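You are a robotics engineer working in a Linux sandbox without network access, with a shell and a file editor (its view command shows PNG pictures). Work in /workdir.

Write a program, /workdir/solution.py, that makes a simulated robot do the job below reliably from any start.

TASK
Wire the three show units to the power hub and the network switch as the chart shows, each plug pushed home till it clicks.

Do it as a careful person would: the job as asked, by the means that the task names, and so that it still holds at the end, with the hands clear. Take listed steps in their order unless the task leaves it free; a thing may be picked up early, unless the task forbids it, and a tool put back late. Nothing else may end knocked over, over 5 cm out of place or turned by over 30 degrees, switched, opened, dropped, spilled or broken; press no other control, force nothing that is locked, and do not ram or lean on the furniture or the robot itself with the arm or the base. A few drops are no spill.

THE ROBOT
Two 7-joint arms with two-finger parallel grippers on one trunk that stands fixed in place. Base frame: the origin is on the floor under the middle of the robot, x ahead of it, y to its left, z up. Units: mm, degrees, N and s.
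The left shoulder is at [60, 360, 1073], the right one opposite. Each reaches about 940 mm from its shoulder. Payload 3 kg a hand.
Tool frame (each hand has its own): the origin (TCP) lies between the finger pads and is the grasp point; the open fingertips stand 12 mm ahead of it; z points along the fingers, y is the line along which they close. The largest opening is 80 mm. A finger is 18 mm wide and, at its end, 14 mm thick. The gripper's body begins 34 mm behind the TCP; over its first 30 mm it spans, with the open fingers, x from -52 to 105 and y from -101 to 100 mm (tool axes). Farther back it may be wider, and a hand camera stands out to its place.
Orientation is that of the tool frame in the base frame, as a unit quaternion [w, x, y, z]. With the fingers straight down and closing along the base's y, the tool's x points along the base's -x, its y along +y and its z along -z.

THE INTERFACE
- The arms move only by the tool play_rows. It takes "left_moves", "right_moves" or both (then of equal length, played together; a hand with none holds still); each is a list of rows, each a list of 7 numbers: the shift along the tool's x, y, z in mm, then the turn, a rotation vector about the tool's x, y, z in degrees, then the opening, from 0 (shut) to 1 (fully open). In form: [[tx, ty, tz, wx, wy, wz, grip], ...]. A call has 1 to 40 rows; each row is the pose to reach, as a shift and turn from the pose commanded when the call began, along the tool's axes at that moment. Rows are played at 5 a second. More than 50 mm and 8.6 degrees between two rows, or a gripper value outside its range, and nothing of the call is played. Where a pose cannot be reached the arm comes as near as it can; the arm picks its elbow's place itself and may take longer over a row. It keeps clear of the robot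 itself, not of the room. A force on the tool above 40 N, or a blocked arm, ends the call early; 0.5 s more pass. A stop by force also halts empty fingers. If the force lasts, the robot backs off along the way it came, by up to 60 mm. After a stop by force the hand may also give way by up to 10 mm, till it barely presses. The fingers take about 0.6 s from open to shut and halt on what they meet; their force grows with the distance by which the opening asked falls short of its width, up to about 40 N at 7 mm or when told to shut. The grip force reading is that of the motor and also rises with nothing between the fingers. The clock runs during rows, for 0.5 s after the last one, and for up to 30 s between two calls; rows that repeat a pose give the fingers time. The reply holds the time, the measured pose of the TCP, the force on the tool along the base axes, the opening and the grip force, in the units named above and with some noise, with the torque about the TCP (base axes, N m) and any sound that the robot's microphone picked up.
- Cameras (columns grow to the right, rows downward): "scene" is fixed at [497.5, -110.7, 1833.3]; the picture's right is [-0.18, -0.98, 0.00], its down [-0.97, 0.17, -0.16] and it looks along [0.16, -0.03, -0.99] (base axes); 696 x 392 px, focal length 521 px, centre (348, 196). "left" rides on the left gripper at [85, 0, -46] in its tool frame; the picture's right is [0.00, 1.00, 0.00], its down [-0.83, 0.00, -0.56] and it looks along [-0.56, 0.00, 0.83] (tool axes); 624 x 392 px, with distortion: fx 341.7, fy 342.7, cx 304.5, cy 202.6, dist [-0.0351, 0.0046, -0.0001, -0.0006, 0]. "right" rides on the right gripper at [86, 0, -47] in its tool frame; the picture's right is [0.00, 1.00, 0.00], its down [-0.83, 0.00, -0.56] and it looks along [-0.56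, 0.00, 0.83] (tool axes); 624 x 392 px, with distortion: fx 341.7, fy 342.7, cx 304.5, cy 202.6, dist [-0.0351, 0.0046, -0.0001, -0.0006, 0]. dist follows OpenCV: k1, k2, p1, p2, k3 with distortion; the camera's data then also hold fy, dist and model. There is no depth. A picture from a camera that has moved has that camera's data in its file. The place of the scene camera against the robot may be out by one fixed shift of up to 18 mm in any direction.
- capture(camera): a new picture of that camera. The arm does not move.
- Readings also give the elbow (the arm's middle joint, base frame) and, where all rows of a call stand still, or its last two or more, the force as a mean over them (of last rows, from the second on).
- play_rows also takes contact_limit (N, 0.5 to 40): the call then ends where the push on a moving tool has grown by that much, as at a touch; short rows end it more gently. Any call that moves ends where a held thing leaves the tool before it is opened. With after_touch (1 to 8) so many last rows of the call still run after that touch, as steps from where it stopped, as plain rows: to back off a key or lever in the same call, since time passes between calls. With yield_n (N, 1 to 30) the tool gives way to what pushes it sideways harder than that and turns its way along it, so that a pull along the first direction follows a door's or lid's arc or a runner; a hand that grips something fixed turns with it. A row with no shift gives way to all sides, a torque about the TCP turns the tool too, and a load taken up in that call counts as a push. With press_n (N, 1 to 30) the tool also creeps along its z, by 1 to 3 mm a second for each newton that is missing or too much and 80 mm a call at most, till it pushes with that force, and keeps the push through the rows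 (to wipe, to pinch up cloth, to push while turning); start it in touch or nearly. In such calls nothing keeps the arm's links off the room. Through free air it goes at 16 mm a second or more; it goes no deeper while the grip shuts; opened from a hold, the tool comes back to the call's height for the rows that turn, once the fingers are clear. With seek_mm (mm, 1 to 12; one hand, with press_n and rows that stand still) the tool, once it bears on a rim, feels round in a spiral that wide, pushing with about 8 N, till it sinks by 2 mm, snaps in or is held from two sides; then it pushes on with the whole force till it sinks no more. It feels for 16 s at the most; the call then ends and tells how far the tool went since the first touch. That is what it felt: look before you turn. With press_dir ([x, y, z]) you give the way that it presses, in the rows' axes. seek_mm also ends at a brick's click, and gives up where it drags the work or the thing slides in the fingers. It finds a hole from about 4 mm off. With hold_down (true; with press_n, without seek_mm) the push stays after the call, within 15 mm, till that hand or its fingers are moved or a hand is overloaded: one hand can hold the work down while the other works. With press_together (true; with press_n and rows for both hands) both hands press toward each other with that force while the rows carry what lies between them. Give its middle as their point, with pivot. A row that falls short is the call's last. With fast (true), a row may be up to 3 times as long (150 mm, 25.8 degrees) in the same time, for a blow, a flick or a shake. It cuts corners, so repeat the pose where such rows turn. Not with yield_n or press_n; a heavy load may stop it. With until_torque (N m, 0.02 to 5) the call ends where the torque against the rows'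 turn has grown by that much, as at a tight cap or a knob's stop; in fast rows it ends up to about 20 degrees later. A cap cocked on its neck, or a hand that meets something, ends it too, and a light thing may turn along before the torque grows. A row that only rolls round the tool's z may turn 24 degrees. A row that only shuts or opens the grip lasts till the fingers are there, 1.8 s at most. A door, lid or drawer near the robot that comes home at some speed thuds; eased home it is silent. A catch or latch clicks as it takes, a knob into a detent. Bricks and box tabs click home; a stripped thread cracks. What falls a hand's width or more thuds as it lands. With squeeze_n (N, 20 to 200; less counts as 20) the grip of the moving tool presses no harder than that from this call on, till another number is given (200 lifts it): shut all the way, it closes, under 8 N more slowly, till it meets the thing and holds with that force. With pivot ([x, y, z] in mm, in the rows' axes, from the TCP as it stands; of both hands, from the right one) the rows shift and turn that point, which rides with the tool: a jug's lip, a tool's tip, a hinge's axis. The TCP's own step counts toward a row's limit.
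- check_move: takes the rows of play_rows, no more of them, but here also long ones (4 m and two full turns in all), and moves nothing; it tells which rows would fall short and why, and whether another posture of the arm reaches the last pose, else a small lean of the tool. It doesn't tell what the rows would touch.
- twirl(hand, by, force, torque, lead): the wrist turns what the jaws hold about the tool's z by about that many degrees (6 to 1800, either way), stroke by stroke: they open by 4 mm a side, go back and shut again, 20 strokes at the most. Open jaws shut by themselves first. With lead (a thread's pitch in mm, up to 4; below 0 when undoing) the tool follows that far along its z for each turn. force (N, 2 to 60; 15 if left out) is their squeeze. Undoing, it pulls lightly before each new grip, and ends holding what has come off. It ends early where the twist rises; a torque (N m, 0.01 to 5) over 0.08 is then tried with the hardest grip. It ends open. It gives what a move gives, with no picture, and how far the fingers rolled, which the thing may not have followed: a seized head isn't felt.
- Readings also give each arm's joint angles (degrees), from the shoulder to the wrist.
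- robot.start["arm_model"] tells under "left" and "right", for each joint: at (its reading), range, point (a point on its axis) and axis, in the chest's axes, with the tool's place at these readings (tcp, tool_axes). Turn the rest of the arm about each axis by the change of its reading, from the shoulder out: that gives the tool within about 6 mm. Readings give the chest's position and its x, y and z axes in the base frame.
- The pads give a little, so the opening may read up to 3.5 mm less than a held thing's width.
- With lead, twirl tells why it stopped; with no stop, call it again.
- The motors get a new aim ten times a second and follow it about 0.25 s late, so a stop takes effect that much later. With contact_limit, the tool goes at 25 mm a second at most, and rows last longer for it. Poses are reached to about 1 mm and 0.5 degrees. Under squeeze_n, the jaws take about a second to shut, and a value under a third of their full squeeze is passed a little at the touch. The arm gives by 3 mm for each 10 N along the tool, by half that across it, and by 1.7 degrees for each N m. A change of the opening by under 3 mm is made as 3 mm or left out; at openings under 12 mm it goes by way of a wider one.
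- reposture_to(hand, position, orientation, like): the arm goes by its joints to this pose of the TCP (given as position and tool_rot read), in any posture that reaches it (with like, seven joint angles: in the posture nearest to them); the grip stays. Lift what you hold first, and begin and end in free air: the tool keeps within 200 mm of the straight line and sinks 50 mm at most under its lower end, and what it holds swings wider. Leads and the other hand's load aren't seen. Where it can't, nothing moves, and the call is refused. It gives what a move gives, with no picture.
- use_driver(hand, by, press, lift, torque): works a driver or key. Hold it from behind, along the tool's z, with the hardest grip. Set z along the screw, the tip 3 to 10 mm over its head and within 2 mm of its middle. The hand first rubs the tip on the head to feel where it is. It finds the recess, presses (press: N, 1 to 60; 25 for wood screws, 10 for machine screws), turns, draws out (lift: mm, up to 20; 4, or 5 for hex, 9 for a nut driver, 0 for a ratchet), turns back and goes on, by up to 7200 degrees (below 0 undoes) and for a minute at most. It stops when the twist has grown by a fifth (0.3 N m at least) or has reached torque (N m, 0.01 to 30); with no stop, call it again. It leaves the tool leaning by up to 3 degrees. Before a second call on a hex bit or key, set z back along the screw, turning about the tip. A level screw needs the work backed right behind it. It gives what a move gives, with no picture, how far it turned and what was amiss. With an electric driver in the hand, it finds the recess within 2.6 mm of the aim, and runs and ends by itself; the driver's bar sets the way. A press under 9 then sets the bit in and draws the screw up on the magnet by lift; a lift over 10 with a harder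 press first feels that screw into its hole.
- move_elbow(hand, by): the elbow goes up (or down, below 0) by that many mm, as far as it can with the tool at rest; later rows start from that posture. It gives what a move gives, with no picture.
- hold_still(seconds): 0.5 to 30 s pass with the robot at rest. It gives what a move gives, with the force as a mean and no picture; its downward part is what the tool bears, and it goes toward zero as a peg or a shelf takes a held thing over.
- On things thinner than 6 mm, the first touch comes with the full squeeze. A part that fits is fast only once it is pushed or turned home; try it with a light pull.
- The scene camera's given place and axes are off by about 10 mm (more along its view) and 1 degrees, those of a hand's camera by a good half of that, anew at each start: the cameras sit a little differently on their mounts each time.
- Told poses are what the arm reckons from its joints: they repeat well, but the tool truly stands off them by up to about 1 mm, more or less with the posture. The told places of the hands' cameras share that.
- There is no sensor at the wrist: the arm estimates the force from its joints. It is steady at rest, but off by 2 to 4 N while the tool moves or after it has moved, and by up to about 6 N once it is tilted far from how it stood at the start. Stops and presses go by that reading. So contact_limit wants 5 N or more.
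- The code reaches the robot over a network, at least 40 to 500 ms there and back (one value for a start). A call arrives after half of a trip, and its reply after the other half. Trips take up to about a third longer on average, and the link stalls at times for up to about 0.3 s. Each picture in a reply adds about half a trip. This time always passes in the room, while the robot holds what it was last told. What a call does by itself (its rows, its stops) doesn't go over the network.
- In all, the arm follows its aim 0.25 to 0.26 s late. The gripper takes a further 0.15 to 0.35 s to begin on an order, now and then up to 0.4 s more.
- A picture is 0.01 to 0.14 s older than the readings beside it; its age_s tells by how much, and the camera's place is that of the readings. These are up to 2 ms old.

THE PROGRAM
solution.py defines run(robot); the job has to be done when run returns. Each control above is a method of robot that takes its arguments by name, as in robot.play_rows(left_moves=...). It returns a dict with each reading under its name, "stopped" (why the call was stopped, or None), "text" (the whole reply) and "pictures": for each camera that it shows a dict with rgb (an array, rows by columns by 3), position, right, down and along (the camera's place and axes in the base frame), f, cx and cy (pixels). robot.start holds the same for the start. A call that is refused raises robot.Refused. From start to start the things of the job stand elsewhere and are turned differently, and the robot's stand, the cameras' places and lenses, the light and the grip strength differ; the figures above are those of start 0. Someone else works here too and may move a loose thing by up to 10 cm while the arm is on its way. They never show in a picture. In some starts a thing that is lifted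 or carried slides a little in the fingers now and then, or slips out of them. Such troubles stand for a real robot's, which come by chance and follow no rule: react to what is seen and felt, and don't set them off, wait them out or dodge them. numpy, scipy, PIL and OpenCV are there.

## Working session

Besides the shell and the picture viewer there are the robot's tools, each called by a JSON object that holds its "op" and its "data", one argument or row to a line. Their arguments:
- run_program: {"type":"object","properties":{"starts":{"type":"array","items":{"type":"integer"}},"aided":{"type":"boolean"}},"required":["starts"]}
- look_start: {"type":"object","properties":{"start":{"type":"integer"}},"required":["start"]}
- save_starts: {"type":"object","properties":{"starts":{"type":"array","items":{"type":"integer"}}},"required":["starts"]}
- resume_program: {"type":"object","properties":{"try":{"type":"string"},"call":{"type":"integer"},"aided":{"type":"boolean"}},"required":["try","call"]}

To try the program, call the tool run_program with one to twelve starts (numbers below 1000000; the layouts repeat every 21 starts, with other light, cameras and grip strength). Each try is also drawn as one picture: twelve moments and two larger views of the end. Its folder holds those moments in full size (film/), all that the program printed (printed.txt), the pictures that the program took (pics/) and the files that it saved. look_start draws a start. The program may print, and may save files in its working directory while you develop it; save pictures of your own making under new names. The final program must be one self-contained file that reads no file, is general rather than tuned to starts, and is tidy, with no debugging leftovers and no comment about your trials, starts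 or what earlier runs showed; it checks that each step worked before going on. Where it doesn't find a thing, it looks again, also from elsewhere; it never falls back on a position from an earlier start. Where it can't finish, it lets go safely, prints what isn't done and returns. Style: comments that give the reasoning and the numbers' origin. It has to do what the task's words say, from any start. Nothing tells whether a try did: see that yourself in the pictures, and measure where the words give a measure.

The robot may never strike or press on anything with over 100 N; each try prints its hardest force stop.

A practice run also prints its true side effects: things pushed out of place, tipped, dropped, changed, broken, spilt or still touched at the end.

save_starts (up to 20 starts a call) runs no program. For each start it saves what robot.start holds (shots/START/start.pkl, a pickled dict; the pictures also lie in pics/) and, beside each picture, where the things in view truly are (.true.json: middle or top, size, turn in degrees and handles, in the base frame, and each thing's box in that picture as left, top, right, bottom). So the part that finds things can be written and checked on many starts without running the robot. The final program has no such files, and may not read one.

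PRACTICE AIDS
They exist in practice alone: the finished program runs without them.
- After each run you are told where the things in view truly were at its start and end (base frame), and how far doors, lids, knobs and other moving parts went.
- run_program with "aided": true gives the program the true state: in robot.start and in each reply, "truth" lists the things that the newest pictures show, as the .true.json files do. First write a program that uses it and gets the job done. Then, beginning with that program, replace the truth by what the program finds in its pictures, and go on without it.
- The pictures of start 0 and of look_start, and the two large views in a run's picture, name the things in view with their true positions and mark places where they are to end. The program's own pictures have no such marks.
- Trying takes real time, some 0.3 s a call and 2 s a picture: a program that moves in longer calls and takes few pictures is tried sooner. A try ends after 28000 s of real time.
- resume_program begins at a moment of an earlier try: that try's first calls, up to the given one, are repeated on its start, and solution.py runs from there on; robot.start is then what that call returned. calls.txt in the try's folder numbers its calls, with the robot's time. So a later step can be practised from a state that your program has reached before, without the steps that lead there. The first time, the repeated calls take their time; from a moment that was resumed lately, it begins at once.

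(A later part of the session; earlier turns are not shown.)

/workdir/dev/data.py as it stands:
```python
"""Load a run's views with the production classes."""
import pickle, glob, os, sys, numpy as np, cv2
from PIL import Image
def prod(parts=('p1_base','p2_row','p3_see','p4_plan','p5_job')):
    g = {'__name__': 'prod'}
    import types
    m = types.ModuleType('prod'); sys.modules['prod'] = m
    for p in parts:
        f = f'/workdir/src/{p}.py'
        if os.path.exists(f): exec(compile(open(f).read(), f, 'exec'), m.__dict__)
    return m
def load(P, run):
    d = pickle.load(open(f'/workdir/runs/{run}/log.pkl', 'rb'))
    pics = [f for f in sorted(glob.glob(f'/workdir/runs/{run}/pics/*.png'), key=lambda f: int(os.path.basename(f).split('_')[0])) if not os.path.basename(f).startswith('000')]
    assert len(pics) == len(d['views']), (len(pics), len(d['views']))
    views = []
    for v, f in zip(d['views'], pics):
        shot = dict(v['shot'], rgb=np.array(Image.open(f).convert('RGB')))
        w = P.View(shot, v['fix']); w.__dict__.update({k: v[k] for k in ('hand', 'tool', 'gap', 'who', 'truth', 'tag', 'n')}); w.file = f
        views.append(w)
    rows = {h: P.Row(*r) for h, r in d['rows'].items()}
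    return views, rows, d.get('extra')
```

```bash
cd /workdir; cat src/p3_see.py
```

```text
# ------------------------------------------------------------------------------ seeing the leads
# Tints as log(red / green), log(blue / green), less those of the table in the same picture, so
# that a camera's colour cast drops out. White, black and metal share the tint of grey.
TINTS = {'red': (0.96, 0.15), 'yellow': (0.0, -1.15), 'green': (-0.93, -0.35), 'blue': (-0.62, 0.9),
         'grey': (-0.17, 0.23)}
OWN, PALE, METAL = range(3)


def block(xs, half_width, zs):
    return grid(xs, [-half_width, half_width], zs)


def barrel(xs, radii):
    angles = np.arange(12) * np.pi / 6
    return np.array([[x, r * np.cos(a), r * np.sin(a)] for x, r in zip(xs, radii) for a in angles])


# A plug's convex parts about its middle (x toward the tip, z toward the clip), and their looks.
POWER_PARTS = [(barrel([-22, -12], [2.5, 3.5]), OWN), (barrel([-12, 13], [5.1, 5.1]), OWN),
               (barrel([13, 21.5], [2.75, 2.75]), METAL)]
NETWORK_PARTS = [(barrel([-23.5, -12.5], [3.0, 4.25]), OWN), (block([-12.5, 10.5], 7, [-5.75, 5.75]), OWN),
                 (block([10.5, 23.5], 5.85, [-4, 4]), PALE), (block([-2.5, 10.5], 2.5, [5.75, 7.05]), PALE)]


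@dataclass
class Plug:
    lead: str
    centre: np.ndarray
    heading: float
    tilt: float = 0.0
    roll: float = 0.0
    match: float = 0.0

    @property
    def axes(self):
        return attitude(self.heading, self.tilt, self.roll)

    @property
    def quarters(self):
        """Quarter turns about its axis away from clip up."""
        return round(self.roll / 90)

    @property
    def parts(self):
        return POWER_PARTS if self.lead in POWER else NETWORK_PARTS

    @property
    def tip(self):
        return self.parts[2][0][:, 0].max()


def solids(margin=0.0):
    """Low and high corners of the boxes and their screw tabs, in the row's axes."""
    boxes = [([start, y - half, -50], [end, y + half, top]) for y, half, start, end, top in BOXES]
    tabs = [([-TAB_LENGTH, y - TAB_HALF_WIDTH, -50], [0, y + TAB_HALF_WIDTH, TAB_HEIGHT]) for y, *_ in BOXES[:5]]
    return np.array(boxes + tabs, float) + np.array([-margin, margin])[:, None]


def fill(canvas, pixels, value):
    hull = cv2.convexHull(np.round(pixels * 16).astype(np.int32))
    cv2.fillConvexPoly(canvas, hull, value, cv2.LINE_AA, 4)


def ramp(values, low, high):
    return np.clip((values - low) / (high - low), 0, 1)


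class Sight:
    """What each pixel of a view shows: ink[colour] from 0 to 1, bare (the table top), and hidden
    (boxes, fingers and all beyond the table, where a colour proves little)."""

    def __init__(self, view, row, table):
        self.view = view
        self.hidden = self.mask(row, table)
        image = np.log(cv2.GaussianBlur(view.rgb.astype(np.float32), (0, 0), 0.8) + 6)
        tint, light = image[..., ::2] - image[..., 1:2], image.mean(-1)
        tint -= np.median(tint[~self.hidden], axis=0) if not self.hidden.all() else 0
        # The arm's shadow tints and dims the table unevenly, so it is also levelled locally.
        self.bare = ramp(np.linalg.norm(cv2.GaussianBlur(tint, (0, 0), 1.2), axis=-1), 0.16, 0.08)
        weight = (self.bare * ~self.hidden + 1e-4).astype(np.float32)
        total = cv2.GaussianBlur(weight, (0, 0), 14)
        light -= cv2.GaussianBlur(light * weight, (0, 0), 14) / total
        tint -= cv2.GaussianBlur(tint * (weight[..., None] - 1e-4), (0, 0), 14) / total[..., None]

        def likeness(colour, low, high, tolerance):
            pure = np.array(TINTS[colour], np.float32)
            share = tint @ pure / (pure @ pure)
            off = np.linalg.norm(tint - np.clip(share, 0, 1.4)[..., None] * pure, axis=-1)
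            return ramp(share, low, high) * ramp(off, 1.5 * tolerance, tolerance)

        self.ink = {colour: likeness(colour, 0.35, 0.65, 0.3) for colour in TINTS if colour != 'grey'}
        self.ink['blue'] *= ~self.switch
        # In a blurred edge the lighter side sets the tint, hence the lower bar for black. The
        # blurred edge of a blue lead is grey, too, and is left out.
        plain = (1 - cv2.dilate(self.ink['blue'], np.ones((5, 5)))) * ~self.hidden
        self.ink['white'] = likeness('grey', 0.4, 0.8, 0.13) * ramp(light, -0.2, 0.05) * ~self.hidden
        self.ink['black'] = likeness('grey', 0.15, 0.5, 0.13) * ramp(light, -0.1, -0.35) * plain
        self.metal = likeness('grey', 0.3, 0.7, 0.13) * ~self.hidden

    def evidence(self, lead):
        """Per pixel, from -1 to 1, how well it suits each of a plug's three looks. Another lead
        counts neither way, since it may lie across the plug."""
        own = self.ink[lead]
        pale = np.maximum(self.ink['white'], 0.5 * self.metal)
        other = np.max([ink for colour, ink in self.ink.items() if colour not in (lead, 'white')], axis=0)
        other = np.maximum(other, self.hidden * 0.8) * (1 - own)
        return np.stack([2 * own + np.maximum(other, 0.6 * pale * (1 - own)),
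                         2 * pale + other * (1 - pale), 2 * self.metal + other * (1 - self.metal)], -1) - 1

    def mask(self, row, table):
        view = self.view

        def silhouette(corners, origin, axes):
            points = origin + grid(*np.linspace(*corners, 9).T) @ axes.T
            pixels = view.project(points[(points - view.origin) @ view.axes[:, 2] > 8])
            canvas = np.zeros(view.rgb.shape[:2], np.uint8)
            if len(pixels):
                fill(canvas, pixels, 255)
            return canvas > 127

        boxes = [silhouette(np.maximum(corners, [-99, -999, 0]), row.origin, row.axes) for corners in solids(1.5)]
        fingers = [silhouette([[-12, side * (view.gap / 2 - 2), -35], [12, side * (view.gap / 2 + 24), 14]], *view.tool)
                   for side in (1, -1)]
        self.switch = boxes[4]
        return np.any(boxes + fingers, axis=0) | ~silhouette(table, row.origin, row.axes)


class PlugFit:
    """Compares a drawing of a plug with the sights of one place."""

    def __init__(self, sights, lead, place):
        self.lead, self.sights = lead, [sight for sight in sights if sight.view.shows(place)]
        self.evidence = [sight.evidence(lead).astype(np.float32) for sight in self.sights]
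        # Square millimetres per pixel, so that near and far views count alike.
        self.areas = [((place - s.view.origin) @ s.view.axes[:, 2] / s.view.shot['f']) ** 2 for s in self.sights]

    def score(self, plug, swell=0.0):
        """The evidence within the plug's outline, and the size of that outline. Blur and shade
        make a plug look thicker or thinner; swell (mm) takes that up, or the pose would."""
        axes, parts = plug.axes, plug.parts
        corners = np.concatenate([part for part, _ in parts])
        corners = corners * (1 + swell / np.maximum(np.hypot(corners[:, 1:2], corners[:, 2:]), 2) * [0.15, 1, 1])
        corners = plug.centre + corners @ axes.T
        ends = np.cumsum([0] + [len(part) for part, _ in parts])
        total, size = 0.0, 1e-9
        for sight, evidence, area in zip(self.sights, self.evidence, self.areas):
            pixels = sight.view.project(corners)
            low = np.maximum(pixels.min(0) - 1, 0).astype(int)
            high = np.minimum(pixels.max(0) + 3, evidence.shape[1::-1]).astype(int)
            if np.any(high <= low):
                continue
            eye = (sight.view.origin - plug.centre) @ axes
            order = sorted(range(3), key=lambda i: -abs(parts[i][0][:, 0].mean() - eye[0]))     # far to near
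            if len(parts) > 3:
                order = order + [3] if eye[2] > 5.75 else [3] + order
            canvas = np.zeros((high[1] - low[1], high[0] - low[0], 3), np.uint8)
            for i in order:
                fill(canvas, pixels[ends[i]:ends[i + 1]] - low, [255 * (parts[i][1] == look) for look in range(3)])
            total += area * np.vdot(canvas, evidence[low[1]:high[1], low[0]:high[0]]) / 255
            size += area * sum(cv2.sumElems(canvas)) / 255
        return total, size

    def refine(self, plug, steps, evaluations):
        """Climb from plug; steps are the first trials along x, y, z, heading, tilt, roll (0: fixed)."""
        start, free = np.array([*plug.centre, plug.heading, plug.tilt, plug.roll, -0.4]), np.flatnonzero(steps)

        def pose(x):
            values = start.copy()
            values[free] += x * np.array(steps)[free]
            return Plug(self.lead, values[:3], *values[3:6]), np.clip(values[6], -1.2, 0.6)

        simplex = np.vstack([np.zeros(len(free)), np.eye(len(free))])
        best, swell = pose(minimize(lambda x: -self.score(*pose(x))[0], simplex[0], method='Nelder-Mead',
                                    options=dict(initial_simplex=simplex, maxfev=evaluations, xatol=0.03, fatol=0.3)).x)
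        total, size = self.score(best, swell)
        best.heading, best.roll, best.match = wrap(best.heading), wrap(best.roll), total / size
        return total, best


def measure_plug(sights, guess, row, seated):
    """The full pose of the loose plug near guess, or None. A plug on top of others stands higher than
    guessed, so the start is the best point of a coarse search through space, away from seated plugs."""
    fit = PlugFit(sights, guess.lead, guess.centre)
    if len(fit.sights) < 2:
        return None
    places = guess.centre + grid(np.arange(-24, 25, 3), np.arange(-24, 25, 3), np.arange(-3, 31, 3))
    for other in seated:
        places = places[np.linalg.norm(places - other.centre, axis=1) > 20]
    probes = grid([-9, -4, 1, 6], [-3.5, 3.5], [0]) @ attitude(guess.heading).T
    votes = sum(sight.view.sample(np.ascontiguousarray(evidence[..., OWN]), places[:, None] + probes).mean(1)
                for sight, evidence in zip(fit.sights, fit.evidence))
    start = places[np.argmax(votes - 0.004 * np.linalg.norm(places - guess.centre, axis=1))]
    network = guess.lead in NETWORK
    trials = [fit.refine(Plug(guess.lead, start, guess.heading, guess.tilt, roll), [2, 2, 2, 8, 8, 15 * network], 120)
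              for roll in ((0, 90, 180, -90) if network else (0,))]
    plug = max(trials, key=lambda trial: trial[0])[1]
    for _ in range(2):
        _, plug = fit.refine(plug, [1, 1, 1, 3, 3, 6 * network, 0.3], 250)
    # Cords that cross can look like a plug, but one that would stick in the table.
    lowest = plug.centre[2] - plug.tip * abs(plug.axes[2, 0]) - row.table
    apart = all(np.linalg.norm(plug.centre - other.centre) > 12 for other in seated)
    return plug if plug.match > 0.25 and lowest > -3 and apart else None


def is_there(sights, plug):
    """Whether all sights show something along a seated plug's axis, and of its colour. Shade takes
    up to half the ink from a white or black plug, so merely hiding the table counts as well."""
    probes = (plug.centre + grid(np.arange(-28, 7, 2), [-1, 0, 1], [0]) @ plug.axes.T)[None]
    shares = []
    for sight in sights:
        clear = sight.view.sample((~sight.hidden).astype(np.float32), probes) > 0.99
        if clear.sum() > 12:
            shares.append(sight.view.sample((sight.ink[plug.lead] + 1 - sight.bare) / 2, probes)[clear].mean())
    return min(shares, default=0) > 0.45


def plan_view(row, sights, layer, height):
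    """layer(sight) seen from above, on a level plane at 2 mm a cell; NaN where no sight shows it.
    Returns one map for each sight, and the cells in the row's axes."""
    xs, ys = np.arange(-340, 101, 2), np.arange(-640, 641, 2)
    cells = grid(xs, ys, [height]).reshape(len(xs), len(ys), 3)
    points = row.world(cells)
    return np.array([np.where(s.view.shows(points), s.view.sample(layer(s).astype(np.float32), points), np.nan)
                     for s in sights]), cells


def measure_table(views, row):
    """Low and high corner of the table top in the row's axes: where its colour ends."""
    before_row = np.array([[-180, -380, 0], [0, 380, 0]], float)
    maps, cells = plan_view(row, [Sight(view, row, before_row) for view in views], lambda s: s.bare, 0)
    bare, x, y = np.nan_to_num(maps).max(0), cells[:, 0, 0], cells[0, :, 1]
    beyond_x = x[(np.median(bare[:, abs(y) < 380], axis=1) < 0.3) & (x < -180)]
    beyond_y = y[(np.median(bare[(x > -180) & (x < -30)], axis=0) < 0.3) & (abs(y) > 380)]
    return np.array([[beyond_x.max(initial=x[0]) + 5, beyond_y[beyond_y < 0].max(initial=y[0]) + 5, 0],
                     [150, beyond_y[beyond_y > 0].min(initial=y[-1]) - 5, 0]])


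def spot_plugs(sights, row, lead, seated, decoys):
    """Plugs of a lead that lie on the table, best first. A plug is the thickest part of its lead;
    each thick spot is tried against the plug's outline. Seated plugs are passed over, and a find
    at one of the decoy places counts for less."""
    found = []
    maps, cells = plan_view(row, sights, lambda s: s.ink[lead], 6)
    for sight, ink in zip(sights, maps):
        thickness = cv2.GaussianBlur(np.nan_to_num(ink), (0, 0), 2.0)
        for _ in range(5):
            _, peak, _, (column, line) = cv2.minMaxLoc(thickness)
            if peak < 0.35:
                break
            cv2.circle(thickness, (column, line), 14, 0, -1)
            plug = fit_flat(sight, lead, row.world(cells[line, column]))
            if plug and all(np.linalg.norm(np.subtract(*sight.view.project(np.array([plug.centre, other.centre])))) > 25
                            for other in seated):
                plug.match -= 0.3 * sum(np.linalg.norm(plug.centre - place) < 18 for place in decoys)
                found.append(plug)
    plugs = []
    for plug in sorted(found, key=lambda plug: -plug.match):
        twin = any(np.linalg.norm(plug.centre - other.centre) < 30 + 40 * (abs(wrap(plug.heading - other.heading)) < 45)
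                   for other in plugs)
        if plug.match > 0 and not twin:
            plugs.append(plug)
    return plugs


def fit_flat(sight, lead, place):
    """The best plug lying flat near place, from a single sight; None unless it is seen whole."""
    fit = PlugFit([sight], lead, place)
    if not fit.sights:
        return None
    heading = max(range(0, 360, 15), key=lambda h: fit.score(Plug(lead, place, h), -0.4)[0])
    trials = [fit.refine(Plug(lead, place, heading + half), [3, 3, 0, 8], 45)[1] for half in (0, 180)]
    for plug in trials:                                            # the cord leaves at the back only
        fan = np.array([grid([30, 36, 42], [0], [0]) @ attitude(plug.heading + a).T for a in range(-20, 21, 4)])
        ahead, behind = (sight.view.sample(sight.ink[lead], plug.centre + k * fan).max(0).mean() for k in (1, -1))
        plug.match += 0.4 * (behind - ahead - 1)
    plug = max(trials, key=lambda plug: plug.match)
    return plug if sight.view.shows(plug.centre + grid([-32, 26], [0], [0]) @ plug.axes.T).all() else None


def crossing_leads(sight, lead):
    """The leads that lie across a lead: each of them fills a short break in its colour."""
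    count, labels, stats, _ = cv2.connectedComponentsWithStats((sight.ink[lead] * ~sight.hidden > 0.5).astype(np.uint8))
    pieces = [np.argwhere(labels == label) for label in range(1, count) if stats[label, 2:4].max() > 30]
    found = set()
    for one, other in combinations(pieces, 2):
        gaps, nearest = cKDTree(other).query(one)
        end = np.argmin(gaps)
        bridge = tuple(np.linspace(one[end], other[nearest[end]], 9)[2:-2].round().astype(int).T)
        share, colour = max((sight.ink[colour][bridge].mean(), colour) for colour in LEADS if colour != lead)
        if gaps[end] < 35 and share > 0.4:
            found.add(colour)
    return found


def agreement(sights, colour, points):
    """How far all sights that show a point find a colour there; 0 where fewer than two show it."""
    inks, shown = [], 0
    for sight in sights:
        clear = sight.view.sample((~sight.hidden).astype(np.float32), points)
        inks.append(np.maximum(sight.view.sample(sight.ink[colour], points), 1 - clear))
        shown = shown + clear
    return np.min(inks, axis=0) * (shown > 1.5)


def trace_cord(sights, plug, table):
    """The cord behind a plug, as pieces 6 mm apart: distance from the plug's middle, and the piece as
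    a plug-like pose. Each piece takes the direction that best suits the next 18 mm."""
    evidence = [np.ascontiguousarray(sight.evidence(plug.lead)[..., OWN], np.float32) for sight in sights]
    bends = grid(np.arange(-20, 21, 2.5), np.arange(-15, 16, 5))
    point, heading, tilt, pieces = plug.centre - 22 * plug.axes[:, 0], plug.heading, plug.tilt, []
    for distance in range(28, 130, 6):
        ways = np.array([attitude(heading + aside, tilt + up)[:, 0] for aside, up in bends])
        probes = point - ways[:, None] * np.arange(3, 19, 3)[:, None]
        probes[..., 2] = np.maximum(probes[..., 2], table + 1.5)
        votes = sum(sight.view.sample(each, probes).mean(1) for sight, each in zip(sights, evidence))
        best = np.argmax(votes - 0.01 * abs(bends).sum(1) - 0.01 * abs(tilt + bends[:, 1]))
        if votes[best] < 0.3:
            break
        point, heading, tilt = probes[best, 1], heading + bends[best, 0], tilt + bends[best, 1]
        pieces.append((distance, Plug(plug.lead, point, heading, 0.0, plug.roll)))
    return pieces


def other_cords(sights, plug, behind):
    """Points along the middle of other leads' cords round a plug, to behind mm behind it. A point of
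    space holds a cord where all sights agree; the middle of each upright run of them is taken."""
    heights = np.arange(-10.0, 33.0, 1.5)
    floor = grid(np.arange(-behind, 37, 2), np.arange(-behind / 2 - 10, behind / 2 + 11, 1.5), [0]) @ attitude(plug.heading).T
    points = plug.centre + floor[:, None] + heights[:, None] * UP
    along, aside, _ = np.moveaxis((points - plug.centre) @ plug.axes, -1, 0)
    # The plug's own tip looks white in the light and black in the shade; a clip looks white.
    own = (along < plug.tip + 6) & (abs(aside) < (5 if plug.lead in POWER else 9))
    pale_from = {'white': 8 if plug.lead in POWER else -6, 'black': 8}
    cords = []
    for colour in set(LEADS) - {plug.lead}:
        filled = agreement(sights, colour, points) * ~(own & (along > pale_from.get(colour, np.inf)))
        weight = filled.sum(1)
        cords.append((plug.centre + floor + np.outer(filled @ heights / np.maximum(weight, 1e-6), UP))[weight > 1.5])
    return np.concatenate(cords)
```

```bash
cd /workdir; cat src/p2_row.py; cat build.sh dev/debug.py dev/steps.py dev/seg.py dev/pic.py dev/replay.py
```

```text
# ------------------------------------------------------------- finding the sockets, calibration
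class Row:
    """The row of boxes as one arm finds it (the arms' told poses differ by a millimetre or two).
    Its axes: into the sockets, to the left along the row, up. Its origin: on the table, below the
    middle of the line of sockets."""

    def __init__(self, middle, heading=0.0, shifts=None):
        self.heading, self.axes = heading, rot('z', heading)
        self.origin = np.asarray(middle, float) - SOCKET_HEIGHT * UP
        self.table = self.origin[2]
        shifts = np.zeros((len(SOCKETS), 3)) if shifts is None else shifts
        self.sockets = {name: self.world([0, offset, SOCKET_HEIGHT]) + shift
                        for (name, (offset, _)), shift in zip(SOCKETS.items(), shifts)}

    def world(self, local):
        return self.origin + np.asarray(local, float) @ self.axes.T

    def local(self, points):
        return (points - self.origin) @ self.axes


def socket_template(name, pitch):
    """How a socket looks from ahead, at pitch mm a pixel: a dark hole in a grey bezel."""
    steps = np.arange(-round(11.5 / pitch), round(11.5 / pitch) + 1) * pitch
    y, z = np.meshgrid(steps, -steps)

    def inside(distance):
        return np.clip(0.5 - distance / max(0.8, 2 * pitch), 0, 1)

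    if SOCKETS[name][1] in POWER:
        bezel, hole = inside(np.hypot(y, z) - 8.6), inside(np.hypot(y, z) - 3.0)
    else:
        bezel = inside(np.maximum(abs(y) - 10.0, abs(z) - 8.5))
        hole = np.maximum(inside(np.maximum(abs(y) - 6.3, abs(z) - 4.3)),
                          inside(np.maximum(abs(y) - 2.3, abs(z - 6.3) - 0.8)))   # the clip's notch
    face = 1.8 if name.startswith('server') else 0.3           # only the server is lighter than it
    return (face * (1 - bezel) + bezel * (1 - hole) + 0.25 * hole).astype(np.float32)


def front_picture(view, points):
    """Brightness at points. Blue is left out: in it, the switch is as bright as its bezels."""
    return view.sample(view.rgb, points)[..., :2].mean(-1).astype(np.float32)


def find_row(view):
    """Search upright planes ahead of the camera for the pattern of the twelve sockets.
    Returns the sum of their matches and the middle of the pattern."""
    best = (0.0, None)
    for ahead in np.arange(150.0, 480.0, 6.0):
        ys, zs = np.arange(800.0, -801.0, -1.0), view.origin[2] - np.arange(120.0, 460.0)
        points = np.stack(np.broadcast_arrays(view.origin[0] + ahead, ys[None], zs[:, None]), -1)
        picture = front_picture(view, points)
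        picture[::2, ::2] += 6                                  # keeps blank areas from matching
        matches, total = {}, 0.0
        for name, (offset, lead) in SOCKETS.items():
            kind = (lead in POWER, name.startswith('server'))
            if kind not in matches:
                match = cv2.matchTemplate(picture, socket_template(name, 1.0), cv2.TM_CCOEFF_NORMED)
                matches[kind] = cv2.dilate(np.maximum(match - 0.4, 0) / 0.6, np.ones((3, 5)))
            total = total + matches[kind][:, 330 - offset:matches[kind].shape[1] - 330 - offset]
        _, score, _, (column, row) = cv2.minMaxLoc(total)
        if score > best[0]:
            best = (score, points[row + 12, column + 342])       # + half a template, + half the row
    return best


def find_socket(view, row, name, radius):
    """The pixel of a socket that lies within radius of where it is expected, or None."""
    pitch, centre = 0.25, row.sockets[name]
    sight = centre - view.origin
    steps = np.arange(-round((11.5 + radius) / pitch), round((11.5 + radius) / pitch) + 1) * pitch
    corners = centre + grid([0], [-12, 12], [-12, 12]) @ row.axes.T
    if sight @ row.axes[:, 0] < 0.5 * np.linalg.norm(sight) or not view.shows(corners).all():
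        return None
    picture = front_picture(view, centre - steps[None, :, None] * row.axes[:, 1] - steps[:, None, None] * UP)
    match = cv2.matchTemplate(picture, socket_template(name, pitch), cv2.TM_CCOEFF_NORMED)
    _, score, _, (column, line) = cv2.minMaxLoc(match)
    if score < 0.75 or not (0 < column < len(match) - 1 and 0 < line < len(match) - 1):
        return None
    middle = (len(match) - 1) / 2
    return view.project(centre - (column - middle) * pitch * row.axes[:, 1] - (line - middle) * pitch * UP)


def adjust(views, row, fix, radius):
    """Fit the camera's mount error and the row's pose to the sockets seen in all views.
    Returns the row, the camera's fix and how many sightings agree with them within 0.6 mm."""
    seen = []
    for view in views:
        current = View(view.shot, fix)
        found = {name: find_socket(current, row, name, radius) for name in SOCKETS}
        found = {name: pixel for name, pixel in found.items() if pixel is not None}
        if found:
            seen.append((view.shot, list(found), np.array(list(found.values()))))

    def unpack(x):
        return Row(x[6:9], x[9], np.repeat(x[10:].reshape(5, 3), [3, 2, 2, 2, 3], axis=0))

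    def misses(x):
        trial, result = unpack(x), [np.zeros((0, 2))]
        for shot, names, pixels in seen:
            view, points = View(shot, x[:6]), np.array([trial.sockets[name] for name in names])
            result.append((view.project(points) - pixels) * ((points - view.origin) @ view.axes[:, 2:]) / shot['f'])
        return np.concatenate(result)

    def residuals(x):
        # Sightings are good to about 0.3 mm. The mount is told to about 6 mm and 0.6 degrees,
        # and a single box may stand a little off the row.
        return np.concatenate([misses(x).ravel() / 0.3, x[:3] / 8, x[3:6] / 0.8, (x[6:9] - start[6:9]) / 30,
                               x[9:10] / 5, x[10:] / 0.5])

    start = np.concatenate([fix, row.origin + SOCKET_HEIGHT * UP, [row.heading], np.zeros(15)])
    x = least_squares(residuals, start, loss='soft_l1', x_scale='jac').x
    return unpack(x), x[:6], int(np.sum(np.linalg.norm(misses(x), axis=1) < 0.6))


def locate_row(arms):
    """The middle of the sockets as each hand first sees it, from the start's height. The two
    findings must agree; if they do not, the hands look again from other places."""
    height = np.mean([arms.pose(hand)[0][2] for hand in HANDS])
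    for x, y, drop in ((570, 190, 50), (600, 260, 80), (520, 150, 60), (480, 300, 30)):
        arms.travel({hand: (np.array([x, y * SIDE[hand], max(height - drop, 980.0)]), tool_axes(0, 12))
                     for hand in HANDS})
        found = {hand: find_row(arms.look(hand)) for hand in HANDS}
        scores, middles = zip(*found.values())
        if min(scores) > 2.0 and np.linalg.norm(middles[0] - middles[1]) < 45:
            return dict(zip(HANDS, middles))
    raise GiveUp('the row of boxes was not found')


def calibrate(arms, hand, middle):
    """Look at the sockets with the hand turned about all three axes, which tells the camera's place
    on the hand. Poses: before the faces, outward, above the table; heading, pitch, roll."""
    far = [(140, 230, 170, 0, 15, 0), (120, 300, 140, -30, 15, 0), (120, 150, 140, 35, 10, 0)]
    near = [(70, 120, 105, -15, 20, 0), (85, 150, 105, 0, 22, -20), (85, 230, 105, 0, 22, 20),
            (55, 230, 95, 0, 0, 0), (50, 290, 85, 0, 15, 0)]
    spare = [(100, 200, 120, 20, 15, 10), (100, 260, 120, -20, 5, -10), (60, 170, 90, 0, 15, 0),
             (130, 100, 130, 0, 20, 0)]
    side, row, views = SIDE[hand], Row(middle), []
    for batch, radii in ((far, (14, 5)), (near, (7, 3)), (spare, (7, 3))):
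        for before, outward, above, heading, pitch, roll in batch:
            arms.go(hand, (row.world([-before, side * outward, above]),
                           tool_axes(row.heading + side * heading, pitch, side * roll)))
            views.append(arms.look(hand))
        for radius in radii:
            row, arms.camera_fix[hand], agreeing = adjust(views, row, arms.camera_fix[hand], radius)
        if batch is not far and agreeing >= 24:
            return row
    raise GiveUp(f'the {hand} camera could not be calibrated')

#!/bin/sh
cd /workdir && cat src/p*.py dev/debug.py $1 > solution.py && python3 -m py_compile solution.py

# ======== development harness (not part of the final program)
import pickle as _pickle, sys as _sys, time as _time, builtins as _builtins
_LOG = open('log.txt', 'w'); _VIEWS = []; _N = [0]; _T = [0.0]; _T0 = _time.time()
def print(*a, **k): _builtins.print('## [%d t=%.0f]' % (_N[0], _T[0]), *a, file=_LOG, flush=True)
class _Spy:
    def __init__(s, r): s._r = r; s.start = r.start; s.Refused = r.Refused
    def __getattr__(s, name):
        def call(**k):
            _N[0] += 1
            fr = _sys._getframe(1); names = []
            while fr is not None and len(names) < 8: names.append(fr.f_code.co_name); fr = fr.f_back
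            who = [f for f in names if f not in ('call', 'go', 'play', 'grip', 'look', 'travel', 'send', 'can_reach', '<dictcomp>', '<listcomp>', '<genexpr>')][:1]
            r = getattr(s._r, name)(**k); _T[0] = r.get('t', _T[0]); s.truth = r.get('truth')
            if name == 'capture':
                _builtins.print(_N[0], 'pic', k['camera'], who[0], file=_LOG, flush=True)
            else:
                hs = [h for h in HANDS if h + '_moves' in k] or [k.get('hand', 'left')]; h = hs[0]
                ex = [l[:150] if 'as much as was asked' not in l else 'touch' for l in r['text'].split('\n') if not l.startswith(('left_', 'right_', 'chest', 't:')) and 'joints allow' not in l]
                o = {a: b for a, b in k.items() if 'moves' not in a and a not in ('press_dir', 'pivot')}
                if name == 'check_move': _builtins.print(_N[0], 'check', h, ex, file=_LOG, flush=True)
                else: _builtins.print(_N[0], who[0] if who else '', '+'.join(hs), o or '', 't', r['t'], r[h + '_position'], 'F', r[h + '_wrist_force'], 'gap', r[h + '_finger_gap'], ex or '', file=_LOG, flush=True)
            return r
        return call
_look = Arms.look
def _spy_look(self, hand):
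    v = _look(self, hand); v.n = _N[0]
    _VIEWS.append(dict(n=_N[0], hand=hand, shot={k: x for k, x in v.shot.items() if k != 'rgb'}, fix=self.camera_fix[hand].copy(), tool=v.tool, gap=v.gap,
                       who=_sys._getframe(1).f_code.co_name, truth=self.robot.truth, tag=getattr(self, 'tag', None)))
    return v
Arms.look = _spy_look
_ROWS = {}; _calibrate = calibrate
def calibrate(arms, hand, middle):
    r = _calibrate(arms, hand, middle); _ROWS[hand] = (r.origin + [0, 0, SOCKET_HEIGHT], r.heading); print('row', hand, r.origin.round(1), round(r.heading, 2), arms.camera_fix[hand].round(2)); return r
np.set_printoptions(precision=1, suppress=True)
def _f(x): return '[' + ' '.join('%.1f' % v for v in x) + ']'
Plug.__repr__ = lambda p: '%s%s h%.0f t%.1f r%.0f m%.2f' % (p.lead, _f(p.centre), p.heading, p.tilt, p.roll, p.match)
def _lean(axes):
    h = Arms.split('left', axes)[0]; z = attitude(h).T @ axes[:, 2]; return 'h%.0f p%.0f r%.0f' % (wrap(h), np.degrees(np.arctan2(z[0], -z[2])), np.degrees(np.arcsin(z[1])))
Grasp.__repr__ = lambda g: '%s %s %s w%.1f q%.1f %s c%.1f' % (g.hand, _f(g.position), _lean(g.axes), g.width, g.depth, 'DIRECT' if g.direct else 'move' if g.width else 'rake', g.cost)
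Step.__repr__ = lambda s: '%s %r -> %s%s c%.1f' % (s.hand, s.plug, s.socket, ' DRAG' * s.drag + ' ASIDE' * s.aside, s.cost)
_run = run
def run(robot):
    spy = _Spy(robot)
    try: _run(spy)
    finally:
        _pickle.dump(dict(views=_VIEWS, rows=_ROWS, extra=globals().get('_EXTRA')), open('log.pkl', 'wb'))
        print('END real %.0f cpu %.0f' % (_time.time() - _T0, _time.process_time()))
"""One line per step."""
import sys,re
for run in sys.argv[1:]:
    L=open(f'/workdir/runs/{run}/log.txt').read().split('\n'); cur=None; out=[]
    for l in L:
        m=re.match(r'## \[(\d+) t=(\d+)\] (\w+) ?(.*)',l)
        if m:
            if m[3]=='step': cur=[f'{m[1]:>4s} '+re.sub(r' t0.0 r0|\.\d(?=[ \]])| c-?[\d.]+$','',m[4]).replace('left ','L ').replace('right ','R ')]; out.append(cur)
            elif m[3]=='measured': cur.append('| '+re.sub(r'^\w+\[\S+ \S+ (\S+)\] h\S+',r'z\1',m[4]))
            elif m[3]=='grasp': cur.append('| '+re.sub(r'^\w+ \[.*?\] h\S+ ','',m[4]).replace('DIRECT','D'))
            elif m[3] not in ('row','inspected'): cur=[l[3:140]]; out.append(cur)
        elif cur is not None and l and l.split()[1]!='pic':
            w=l.split()[1]; g=re.search(r'gap ([\d.]+)',l)
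            if 'seek_mm' in l or 'press_n' in l: cur.append('SNAP' if 'snap' in l else 'nosnap')
            if w in ('lay_down','turn_over','draw_out','rake') and w not in cur: cur.append(w)
            if w=='pick' and g and not any(c.startswith('gap') for c in cur) and float(g[1])<16.5 and 'contact' not in l and prev_pick: cur.append('gap'+g[1])
            prev_pick = w=='touch_down' and 'contact' in l
            if 'passed its limit' in l: cur.append('FORCE:'+w)
            if 'left the' in l or 'no longer' in l: cur.append('LOST:'+w)
            if 'thud' in l: cur.append('thud')
            if 'pop' in l: cur.append('POP:'+w)
            if w=='press_again' and w not in cur: cur.append(w)
            if 'touch' in l and w in ('push_home','lay_down','draw_out','turn_over') and 'press_n' not in l and "': 7}" not in l: cur.append('touch:'+w)
    print('==',run)
    for c in out: print(' '.join(c))
"""seg.py run from-to ... : the log lines of these calls."""
import re,sys
L=open(f'/workdir/runs/{sys.argv[1]}/log.txt').read().split('\n')
for a in sys.argv[2:]:
    lo,hi=map(int,a.split('-'))
    for l in L:
        m=re.match(r'(?:## \[)?(\d+)',l)
        if m and lo<=int(m[1])<=hi and ' pic ' not in l and 'every row' not in l:
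            l=re.sub(r"'stops so far[^']*',? ?",'',l); l=re.sub(r"\(the readings.*",'',l); l=re.sub(r"\{'contact_limit': (\d+)\}",r'cl\1',l); l=re.sub(r' t [\d.]+ ',' ',l)
            print(l.replace(', ',' ').replace(' []','')[:200])
    print()
"""pic.py cols scale run:n,n,n ...  -> v/a.png (the first picture at or after each call number)"""
import sys; sys.path[:0]=['/workdir','/workdir/dev']
from data import *; from tools_mont import mont
ims=[];lab=[]
for a in sys.argv[3:]:
    run,ns=a.split(':'); d=pickle.load(open(f'/workdir/runs/{run}/log.pkl','rb'))
    pics=[f for f in sorted(glob.glob(f'/workdir/runs/{run}/pics/*.png'), key=lambda f: int(os.path.basename(f).split('_')[0])) if not os.path.basename(f).startswith('000')]
    for n in ns.split(','):
        k=next(i for i,v in enumerate(d['views']) if v['n']>=int(n))
        ims.append(cv2.imread(pics[k])[::-1,::-1].copy()); lab.append(f"{run[4:]} {d['views'][k]['n']}")
mont(ims,int(sys.argv[1]),'/workdir/v/a.png',float(sys.argv[2]),lab)
"""Rebuild a Job at one of a run's steps from its stored pictures."""
import sys,re; sys.path[:0]=['/workdir','/workdir/dev']
from data import *
np.set_printoptions(precision=1,suppress=True)
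P=prod(); P.print=lambda *a:None
def _f(x): return '[' + ' '.join('%.1f' % v for v in x) + ']'
P.Plug.__repr__ = lambda p: '%s%s h%.0f t%.1f r%.0f m%.2f' % (p.lead, _f(p.centre), p.heading, p.tilt, p.roll, p.match)
def _lean(axes):
    h = P.Arms.split('left', axes)[0]; z = P.attitude(h).T @ axes[:, 2]; return 'h%.0f p%.0f r%.0f' % (P.wrap(h), np.degrees(np.arctan2(z[0], -z[2])), np.degrees(np.arcsin(z[1])))
P.Grasp.__repr__ = lambda g: '%s %s %s w%.1f q%.1f %s c%.1f' % (g.hand, _f(g.position), _lean(g.axes), g.width, g.depth, 'DIRECT' if g.direct else 'move' if g.width else 'rake', g.cost)
P.Step.__repr__ = lambda s: '%s %r -> %s%s c%.1f' % (s.hand, s.plug, s.socket, ' DRAG' * s.drag + ' ASIDE' * s.aside, s.cost)
_cache={}
def steps_of(run):
    out=[]; seated=set(); cur=None
    for l in open(f'/workdir/runs/{run}/log.txt'):
        m=re.match(r'## \[(\d+) t=\d+\] step (\w+) (\w+)\[(.*?)\] h(\S+) .*?-> (.*?)( DRAG)?( ASIDE)? c',l)
        if m:
            cur=dict(n=int(m[1]),hand=m[2],lead=m[3],centre=np.array(m[4].split(),float),heading=float(m[5]),socket=m[6],drag=bool(m[7]),seated=set(seated)); out.append(cur)
        elif cur and 'push_home' in l and 'heard: snap' in l: seated.add(cur['socket'])
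        elif l.startswith('##') and 'unseated' in l: seated.discard(l.split('unseated ')[1].strip())
    return out
class FakeArms:
    def can_reach(s,*a): return True
def job_at(run,n):
    if run not in _cache: _cache.clear(); _cache[run]=load(P,run)
    views,rows,_=_cache[run]
    S=steps_of(run); st=next(s for s in S if s['n']>=n); n=st['n']; nxt=min([s['n'] for s in S if s['n']>n]+[1e9])
    J=P.Job.__new__(P.Job); arms=P.Arms; P.Arms=lambda r:FakeArms(); P.Job.__init__(J,None); P.Arms=arms
    J.rows=rows; J.seated=set(st['seated'])
    first=[v for v in views if v.who in('<listcomp>','picture_table')][:4]; J.table=P.measure_table(first,rows['left'])
    O=[]
    for v in reversed([v for v in views if v.n<=n]):
        if v.who not in('<listcomp>','picture_table'): break
        O.insert(0,v)
    batches=[O[i:i+4] for i in range(0,len(O),4)]
    def picture_table(**k):
        b=batches.pop(0) if batches else []
        return [P.Sight(v,rows[v.hand],J.table) for v in b]
    J.picture_table=picture_table
    close=[v for v in views if n<v.n<nxt and v.who=='look_closely']
    def look_closely(hand,centre,heading,stands):
        r=[P.Sight(v,rows[v.hand],J.table) for v in close[:len(stands)]]; del close[:len(stands)]; return r
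    J.look_closely=look_closely; J.close=close
    J.survey()
    plug=P.Plug(st['lead'],st['centre'],st['heading'])
    return J,P.Step(0,st['hand'],plug,st['socket'],None,st['drag'])
def draw(sight,pts,col,im=None):
    im=sight.view.rgb[...,::-1].copy() if im is None else im
    for p in sight.view.project(np.asarray(pts).reshape(-1,3)): cv2.circle(im,(int(p[0]),int(p[1])),1,col,-1)
    return im
```

```bash
cd /workdir; ls runs | tail -30; python3 dev/steps.py 014_start9 | cut -c1-220 | head -40; python3 dev/seg.py 014_start9 49-110
```

```text
011_start6
012_start12
012_start17
012_start2
012_start3
012_start7
013_start0
013_start1
013_start13
013_start14
013_start15
013_start18
013_start2
013_start20
013_start4
013_start5
013_start7
013_start9
014_start0
014_start10
014_start12
014_start17
014_start18
014_start2
014_start3
014_start4
014_start6
014_start7
014_start8
014_start9
== 014_start9
  49 L yellow[747 297 744] h79 m0.54 -> server network ASIDE | z744.7 t-1.4 r3 m0.69 | p3 r-16 w14.0 q-0.2 D c3.5 gap13.3 lay_down
  79 L red[767 426 744] h87 m0.80 -> hub 12 V DRAG | z744.3 t0.3 r0 m0.86 | p10 r0 w10.2 q3.9 D c0.0 gap8.8 draw_out thud nosnap SNAP
 111 L red[678 103 744] h-36 m0.81 -> server power | z744.2 t0.4 r0 m0.84 | p10 r0 w10.2 q3.8 D c0.0 FORCE:touch_down gap8.8 SNAP
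 141 R green[685 -325 744] h-64 m0.83 -> switch 2 ASIDE | z750.1 t0.7 r-3 m0.75 | p11 r0 w14.0 q4.3 D c0.0 gap12.9 lay_down
 171 R blue[659 -387 744] h-113 m0.80 -> switch 3 DRAG | z746.2 t-0.1 r-2 m0.82 | p22 r0 w14.0 q-1.1 move c13.2 gap12.6 draw_out lay_down
 202 R blue[676 -126 744] h83 m0.75 -> miner network | z745.5 t-0.4 r2 m0.83 | p10 r0 w14.0 q4.6 D c0.0 gap12.9 SNAP
 232 R blue[648 -433 744] h-85 m0.84 -> switch 3 | z746.3 t-1.5 r0 m0.85 | p8 r-0 w14.0 q5.0 D c0.0 gap12.9 SNAP
 262 L black[602 182 744] h77 m0.68 -> hub 5 V | z744.9 t2.2 r0 m0.79 | p12 r-0 w10.2 q4.2 D c0.0 gap8.8 thud SNAP
 292 R black[612 -175 744] h-93 m0.69 -> miner power | z745.6 t1.5 r0 m0.63 | p6 r-8 w10.2 q2.6 D c1.0 gap8.8 SNAP
 322 R green[562 72 744] h94 m0.69 -> node network | z745.4 t-1.0 r-1 m0.78 | p9 r-0 w14.0 q4.6 D c0.0 gap12.9 SNAP
 352 R green[598 -334 744] h-93 m0.70 -> switch 2 | z745.6 t-0.6 r0 m0.79 | p9 r0 w14.0 q4.7 D c0.0 gap12.9 SNAP
 382 None
 416 None
 450 None
 484 None
 518 None
 552 None
 586 None
 620 None
 654 None
 688 None
 722 None
 756 None
 790 None
 824 None
 858 None
 892 None
 926 None
 960 None
 994 None
1028 None
1062 None
1096 None
1130 None
1164 None
1198 None
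1232 None
1266 None
1300 None
## [49 t=69] step left yellow[747.2 297.4 744.8] h79 t0.0 r0 m0.54 -> server network ASIDE c3.1
50 park right  [594.5 -424.2 946.9] F [-0.3 -0.5 -0.3] gap 80.1 
51 look_closely left  [678.0 303.3 845.2] F [1.7 -0.2 2.5] gap 80.1 
53 look_closely left  [785.4 281.9 844.1] F [1.1 1.0 2.2] gap 80.1 
55 look_closely left  [758.6 351.5 830.3] F [1.6 -0.7 1.1] gap 80.1 
## [56 t=86] measured yellow[745.8 298.2 744.7] h81 t-1.4 r3 m0.69
## [57 t=86] grasp left [742.0 295.3 756.5] h82 p3 r-16 w14.0 q-0.2 DIRECT c3.5
58 touch_down left  [730.6 295.4 793.9] F [-0.2 0.2 2.0] gap 23.8 
59 touch_down left  [736.3 295.3 778.0] F [1.2 0.4 1.8] gap 23.8 
60 touch_down left cl8 [741.3 295.0 759.5] F [0.4 0.7 2.9] gap 23.8 ['touch']
61 pick left  [741.4 295.3 760.2] F [0.5 0.6 4.5] gap 13.3 
62 pick left cl16 [728.3 271.8 823.3] F [2.5 0.1 1.2] gap 13.3 
63 lay_down left cl14 [624.0 323.1 815.8] F [0.6 0.9 1.9] gap 12.9 
64 lay_down left  [624.1 322.8 782.4] F [1.5 -0.6 2.8] gap 12.9 
65 lay_down left cl7 [623.7 323.6 764.5] F [1.9 -2.2 3.4] gap 12.9 
66 let_go left  [623.6 323.4 764.5] F [1.9 -2.2 2.9] gap 24.1 
67 withdraw left  [624.7 320.8 848.5] F [2.3 -1.0 1.7] gap 24.1 
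68 picture_table left+right  [596.3 141.8 946.0] F [1.9 1.9 2.3] gap 80.1 
71 picture_table left+right  [597.7 426.7 945.0] F [1.2 -0.8 3.0] gap 80.1 
74 picture_table left+right  [650.9 426.1 909.2] F [-0.8 0.2 1.4] gap 80.1 
77 picture_table left+right  [650.1 139.9 908.6] F [0.9 2.3 0.6] gap 80.1 
## [79 t=129] step left red[767.2 426.3 744.8] h87 t0.0 r0 m0.80 -> hub 12 V DRAG c3.3
80 park right  [595.6 -423.5 946.6] F [1.0 1.6 -1.1] gap 80.1 
81 look_closely left  [675.2 424.7 844.8] F [1.3 -1.7 3.3] gap 80.1 
83 look_closely left  [785.6 418.4 844.2] F [2.0 0.3 1.6] gap 80.1 
85 look_closely left  [770.1 481.5 830.6] F [-0.1 -0.7 0.8] gap 80.1 
## [86 t=144] measured red[767.7 427.0 744.3] h89 t0.3 r0 m0.86
## [87 t=144] grasp left [767.6 422.6 752.2] h89 p10 r0 w10.2 q3.9 DIRECT c0.0
88 touch_down left  [767.7 414.8 791.0] F [1.4 1.2 3.3] gap 16.8 
89 touch_down left  [767.4 419.0 774.3] F [1.8 0.9 4.1] gap 16.8 
90 touch_down left cl8 [767.7 421.9 753.8] F [-1.9 -1.8 7.6] gap 16.4 
91 pick left  [768.3 422.0 753.8] F [0.4 -1.3 5.5] gap 8.8 
92 pick left cl16 [766.4 392.8 822.9] F [2.6 -0.2 -0.4] gap 8.8 
93 draw_out left cl14 [471.5 334.7 924.6] F [3.2 1.1 1.3] gap 8.8 
94 push_home left cl14 [762.4 290.5 784.2] F [-0.1 1.0 1.4] gap 8.8 ['heard: thud thud']
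95 push_home left cl10 [772.2 290.9 782.2] F [-0.3 1.7 2.2] gap 8.8 
96 press left {'seek_mm': 5 'press_n': 27} [779.4 290.2 779.9] F [-4.0 -0.6 -6.3] gap 8.8 ['the left tool went since the first touch: [3.7 -0.1 -2.2]']
97 press left {'press_n': 27} [786.7 290.2 783.3] F [-27.1 0.7 0.8] gap 8.8 ['heard: snap']
98 let_go left  [789.1 288.7 785.3] F [-11.8 -2.8 0.1] gap 21.3 
99 withdraw left  [787.6 290.3 852.1] F [4.5 -1.9 1.7] gap 22.0 
100 picture_table left+right  [595.7 141.9 945.2] F [3.2 0.1 2.5] gap 79.8 
103 picture_table left+right  [597.1 425.9 944.6] F [1.4 1.9 1.5] gap 79.8 
106 picture_table left+right  [651.1 426.4 908.8] F [1.9 -0.6 0.9] gap 79.8 
109 picture_table left+right  [651.0 140.9 908.4] F [1.1 -0.5 1.9] gap 79.8 
```

```bash
cd /workdir; python3 dev/pic.py 2 1.0 014_start9:42,45,69,72,101,104; ls runs/014_start9 runs/014_start9/film
```

```text
runs/014_start9:
calls.txt
film
film.png
log.pkl
log.txt
pics
printed.txt
solution.py

runs/014_start9/film:
00_0s.png
01_48s.png
02_105s.png
03_186s.png
04_306s.png
05_471s.png
06_722s.png
07_894s.png
08_1101s.png
09_1359s.png
10_1679s.png
11_2026s.png
```

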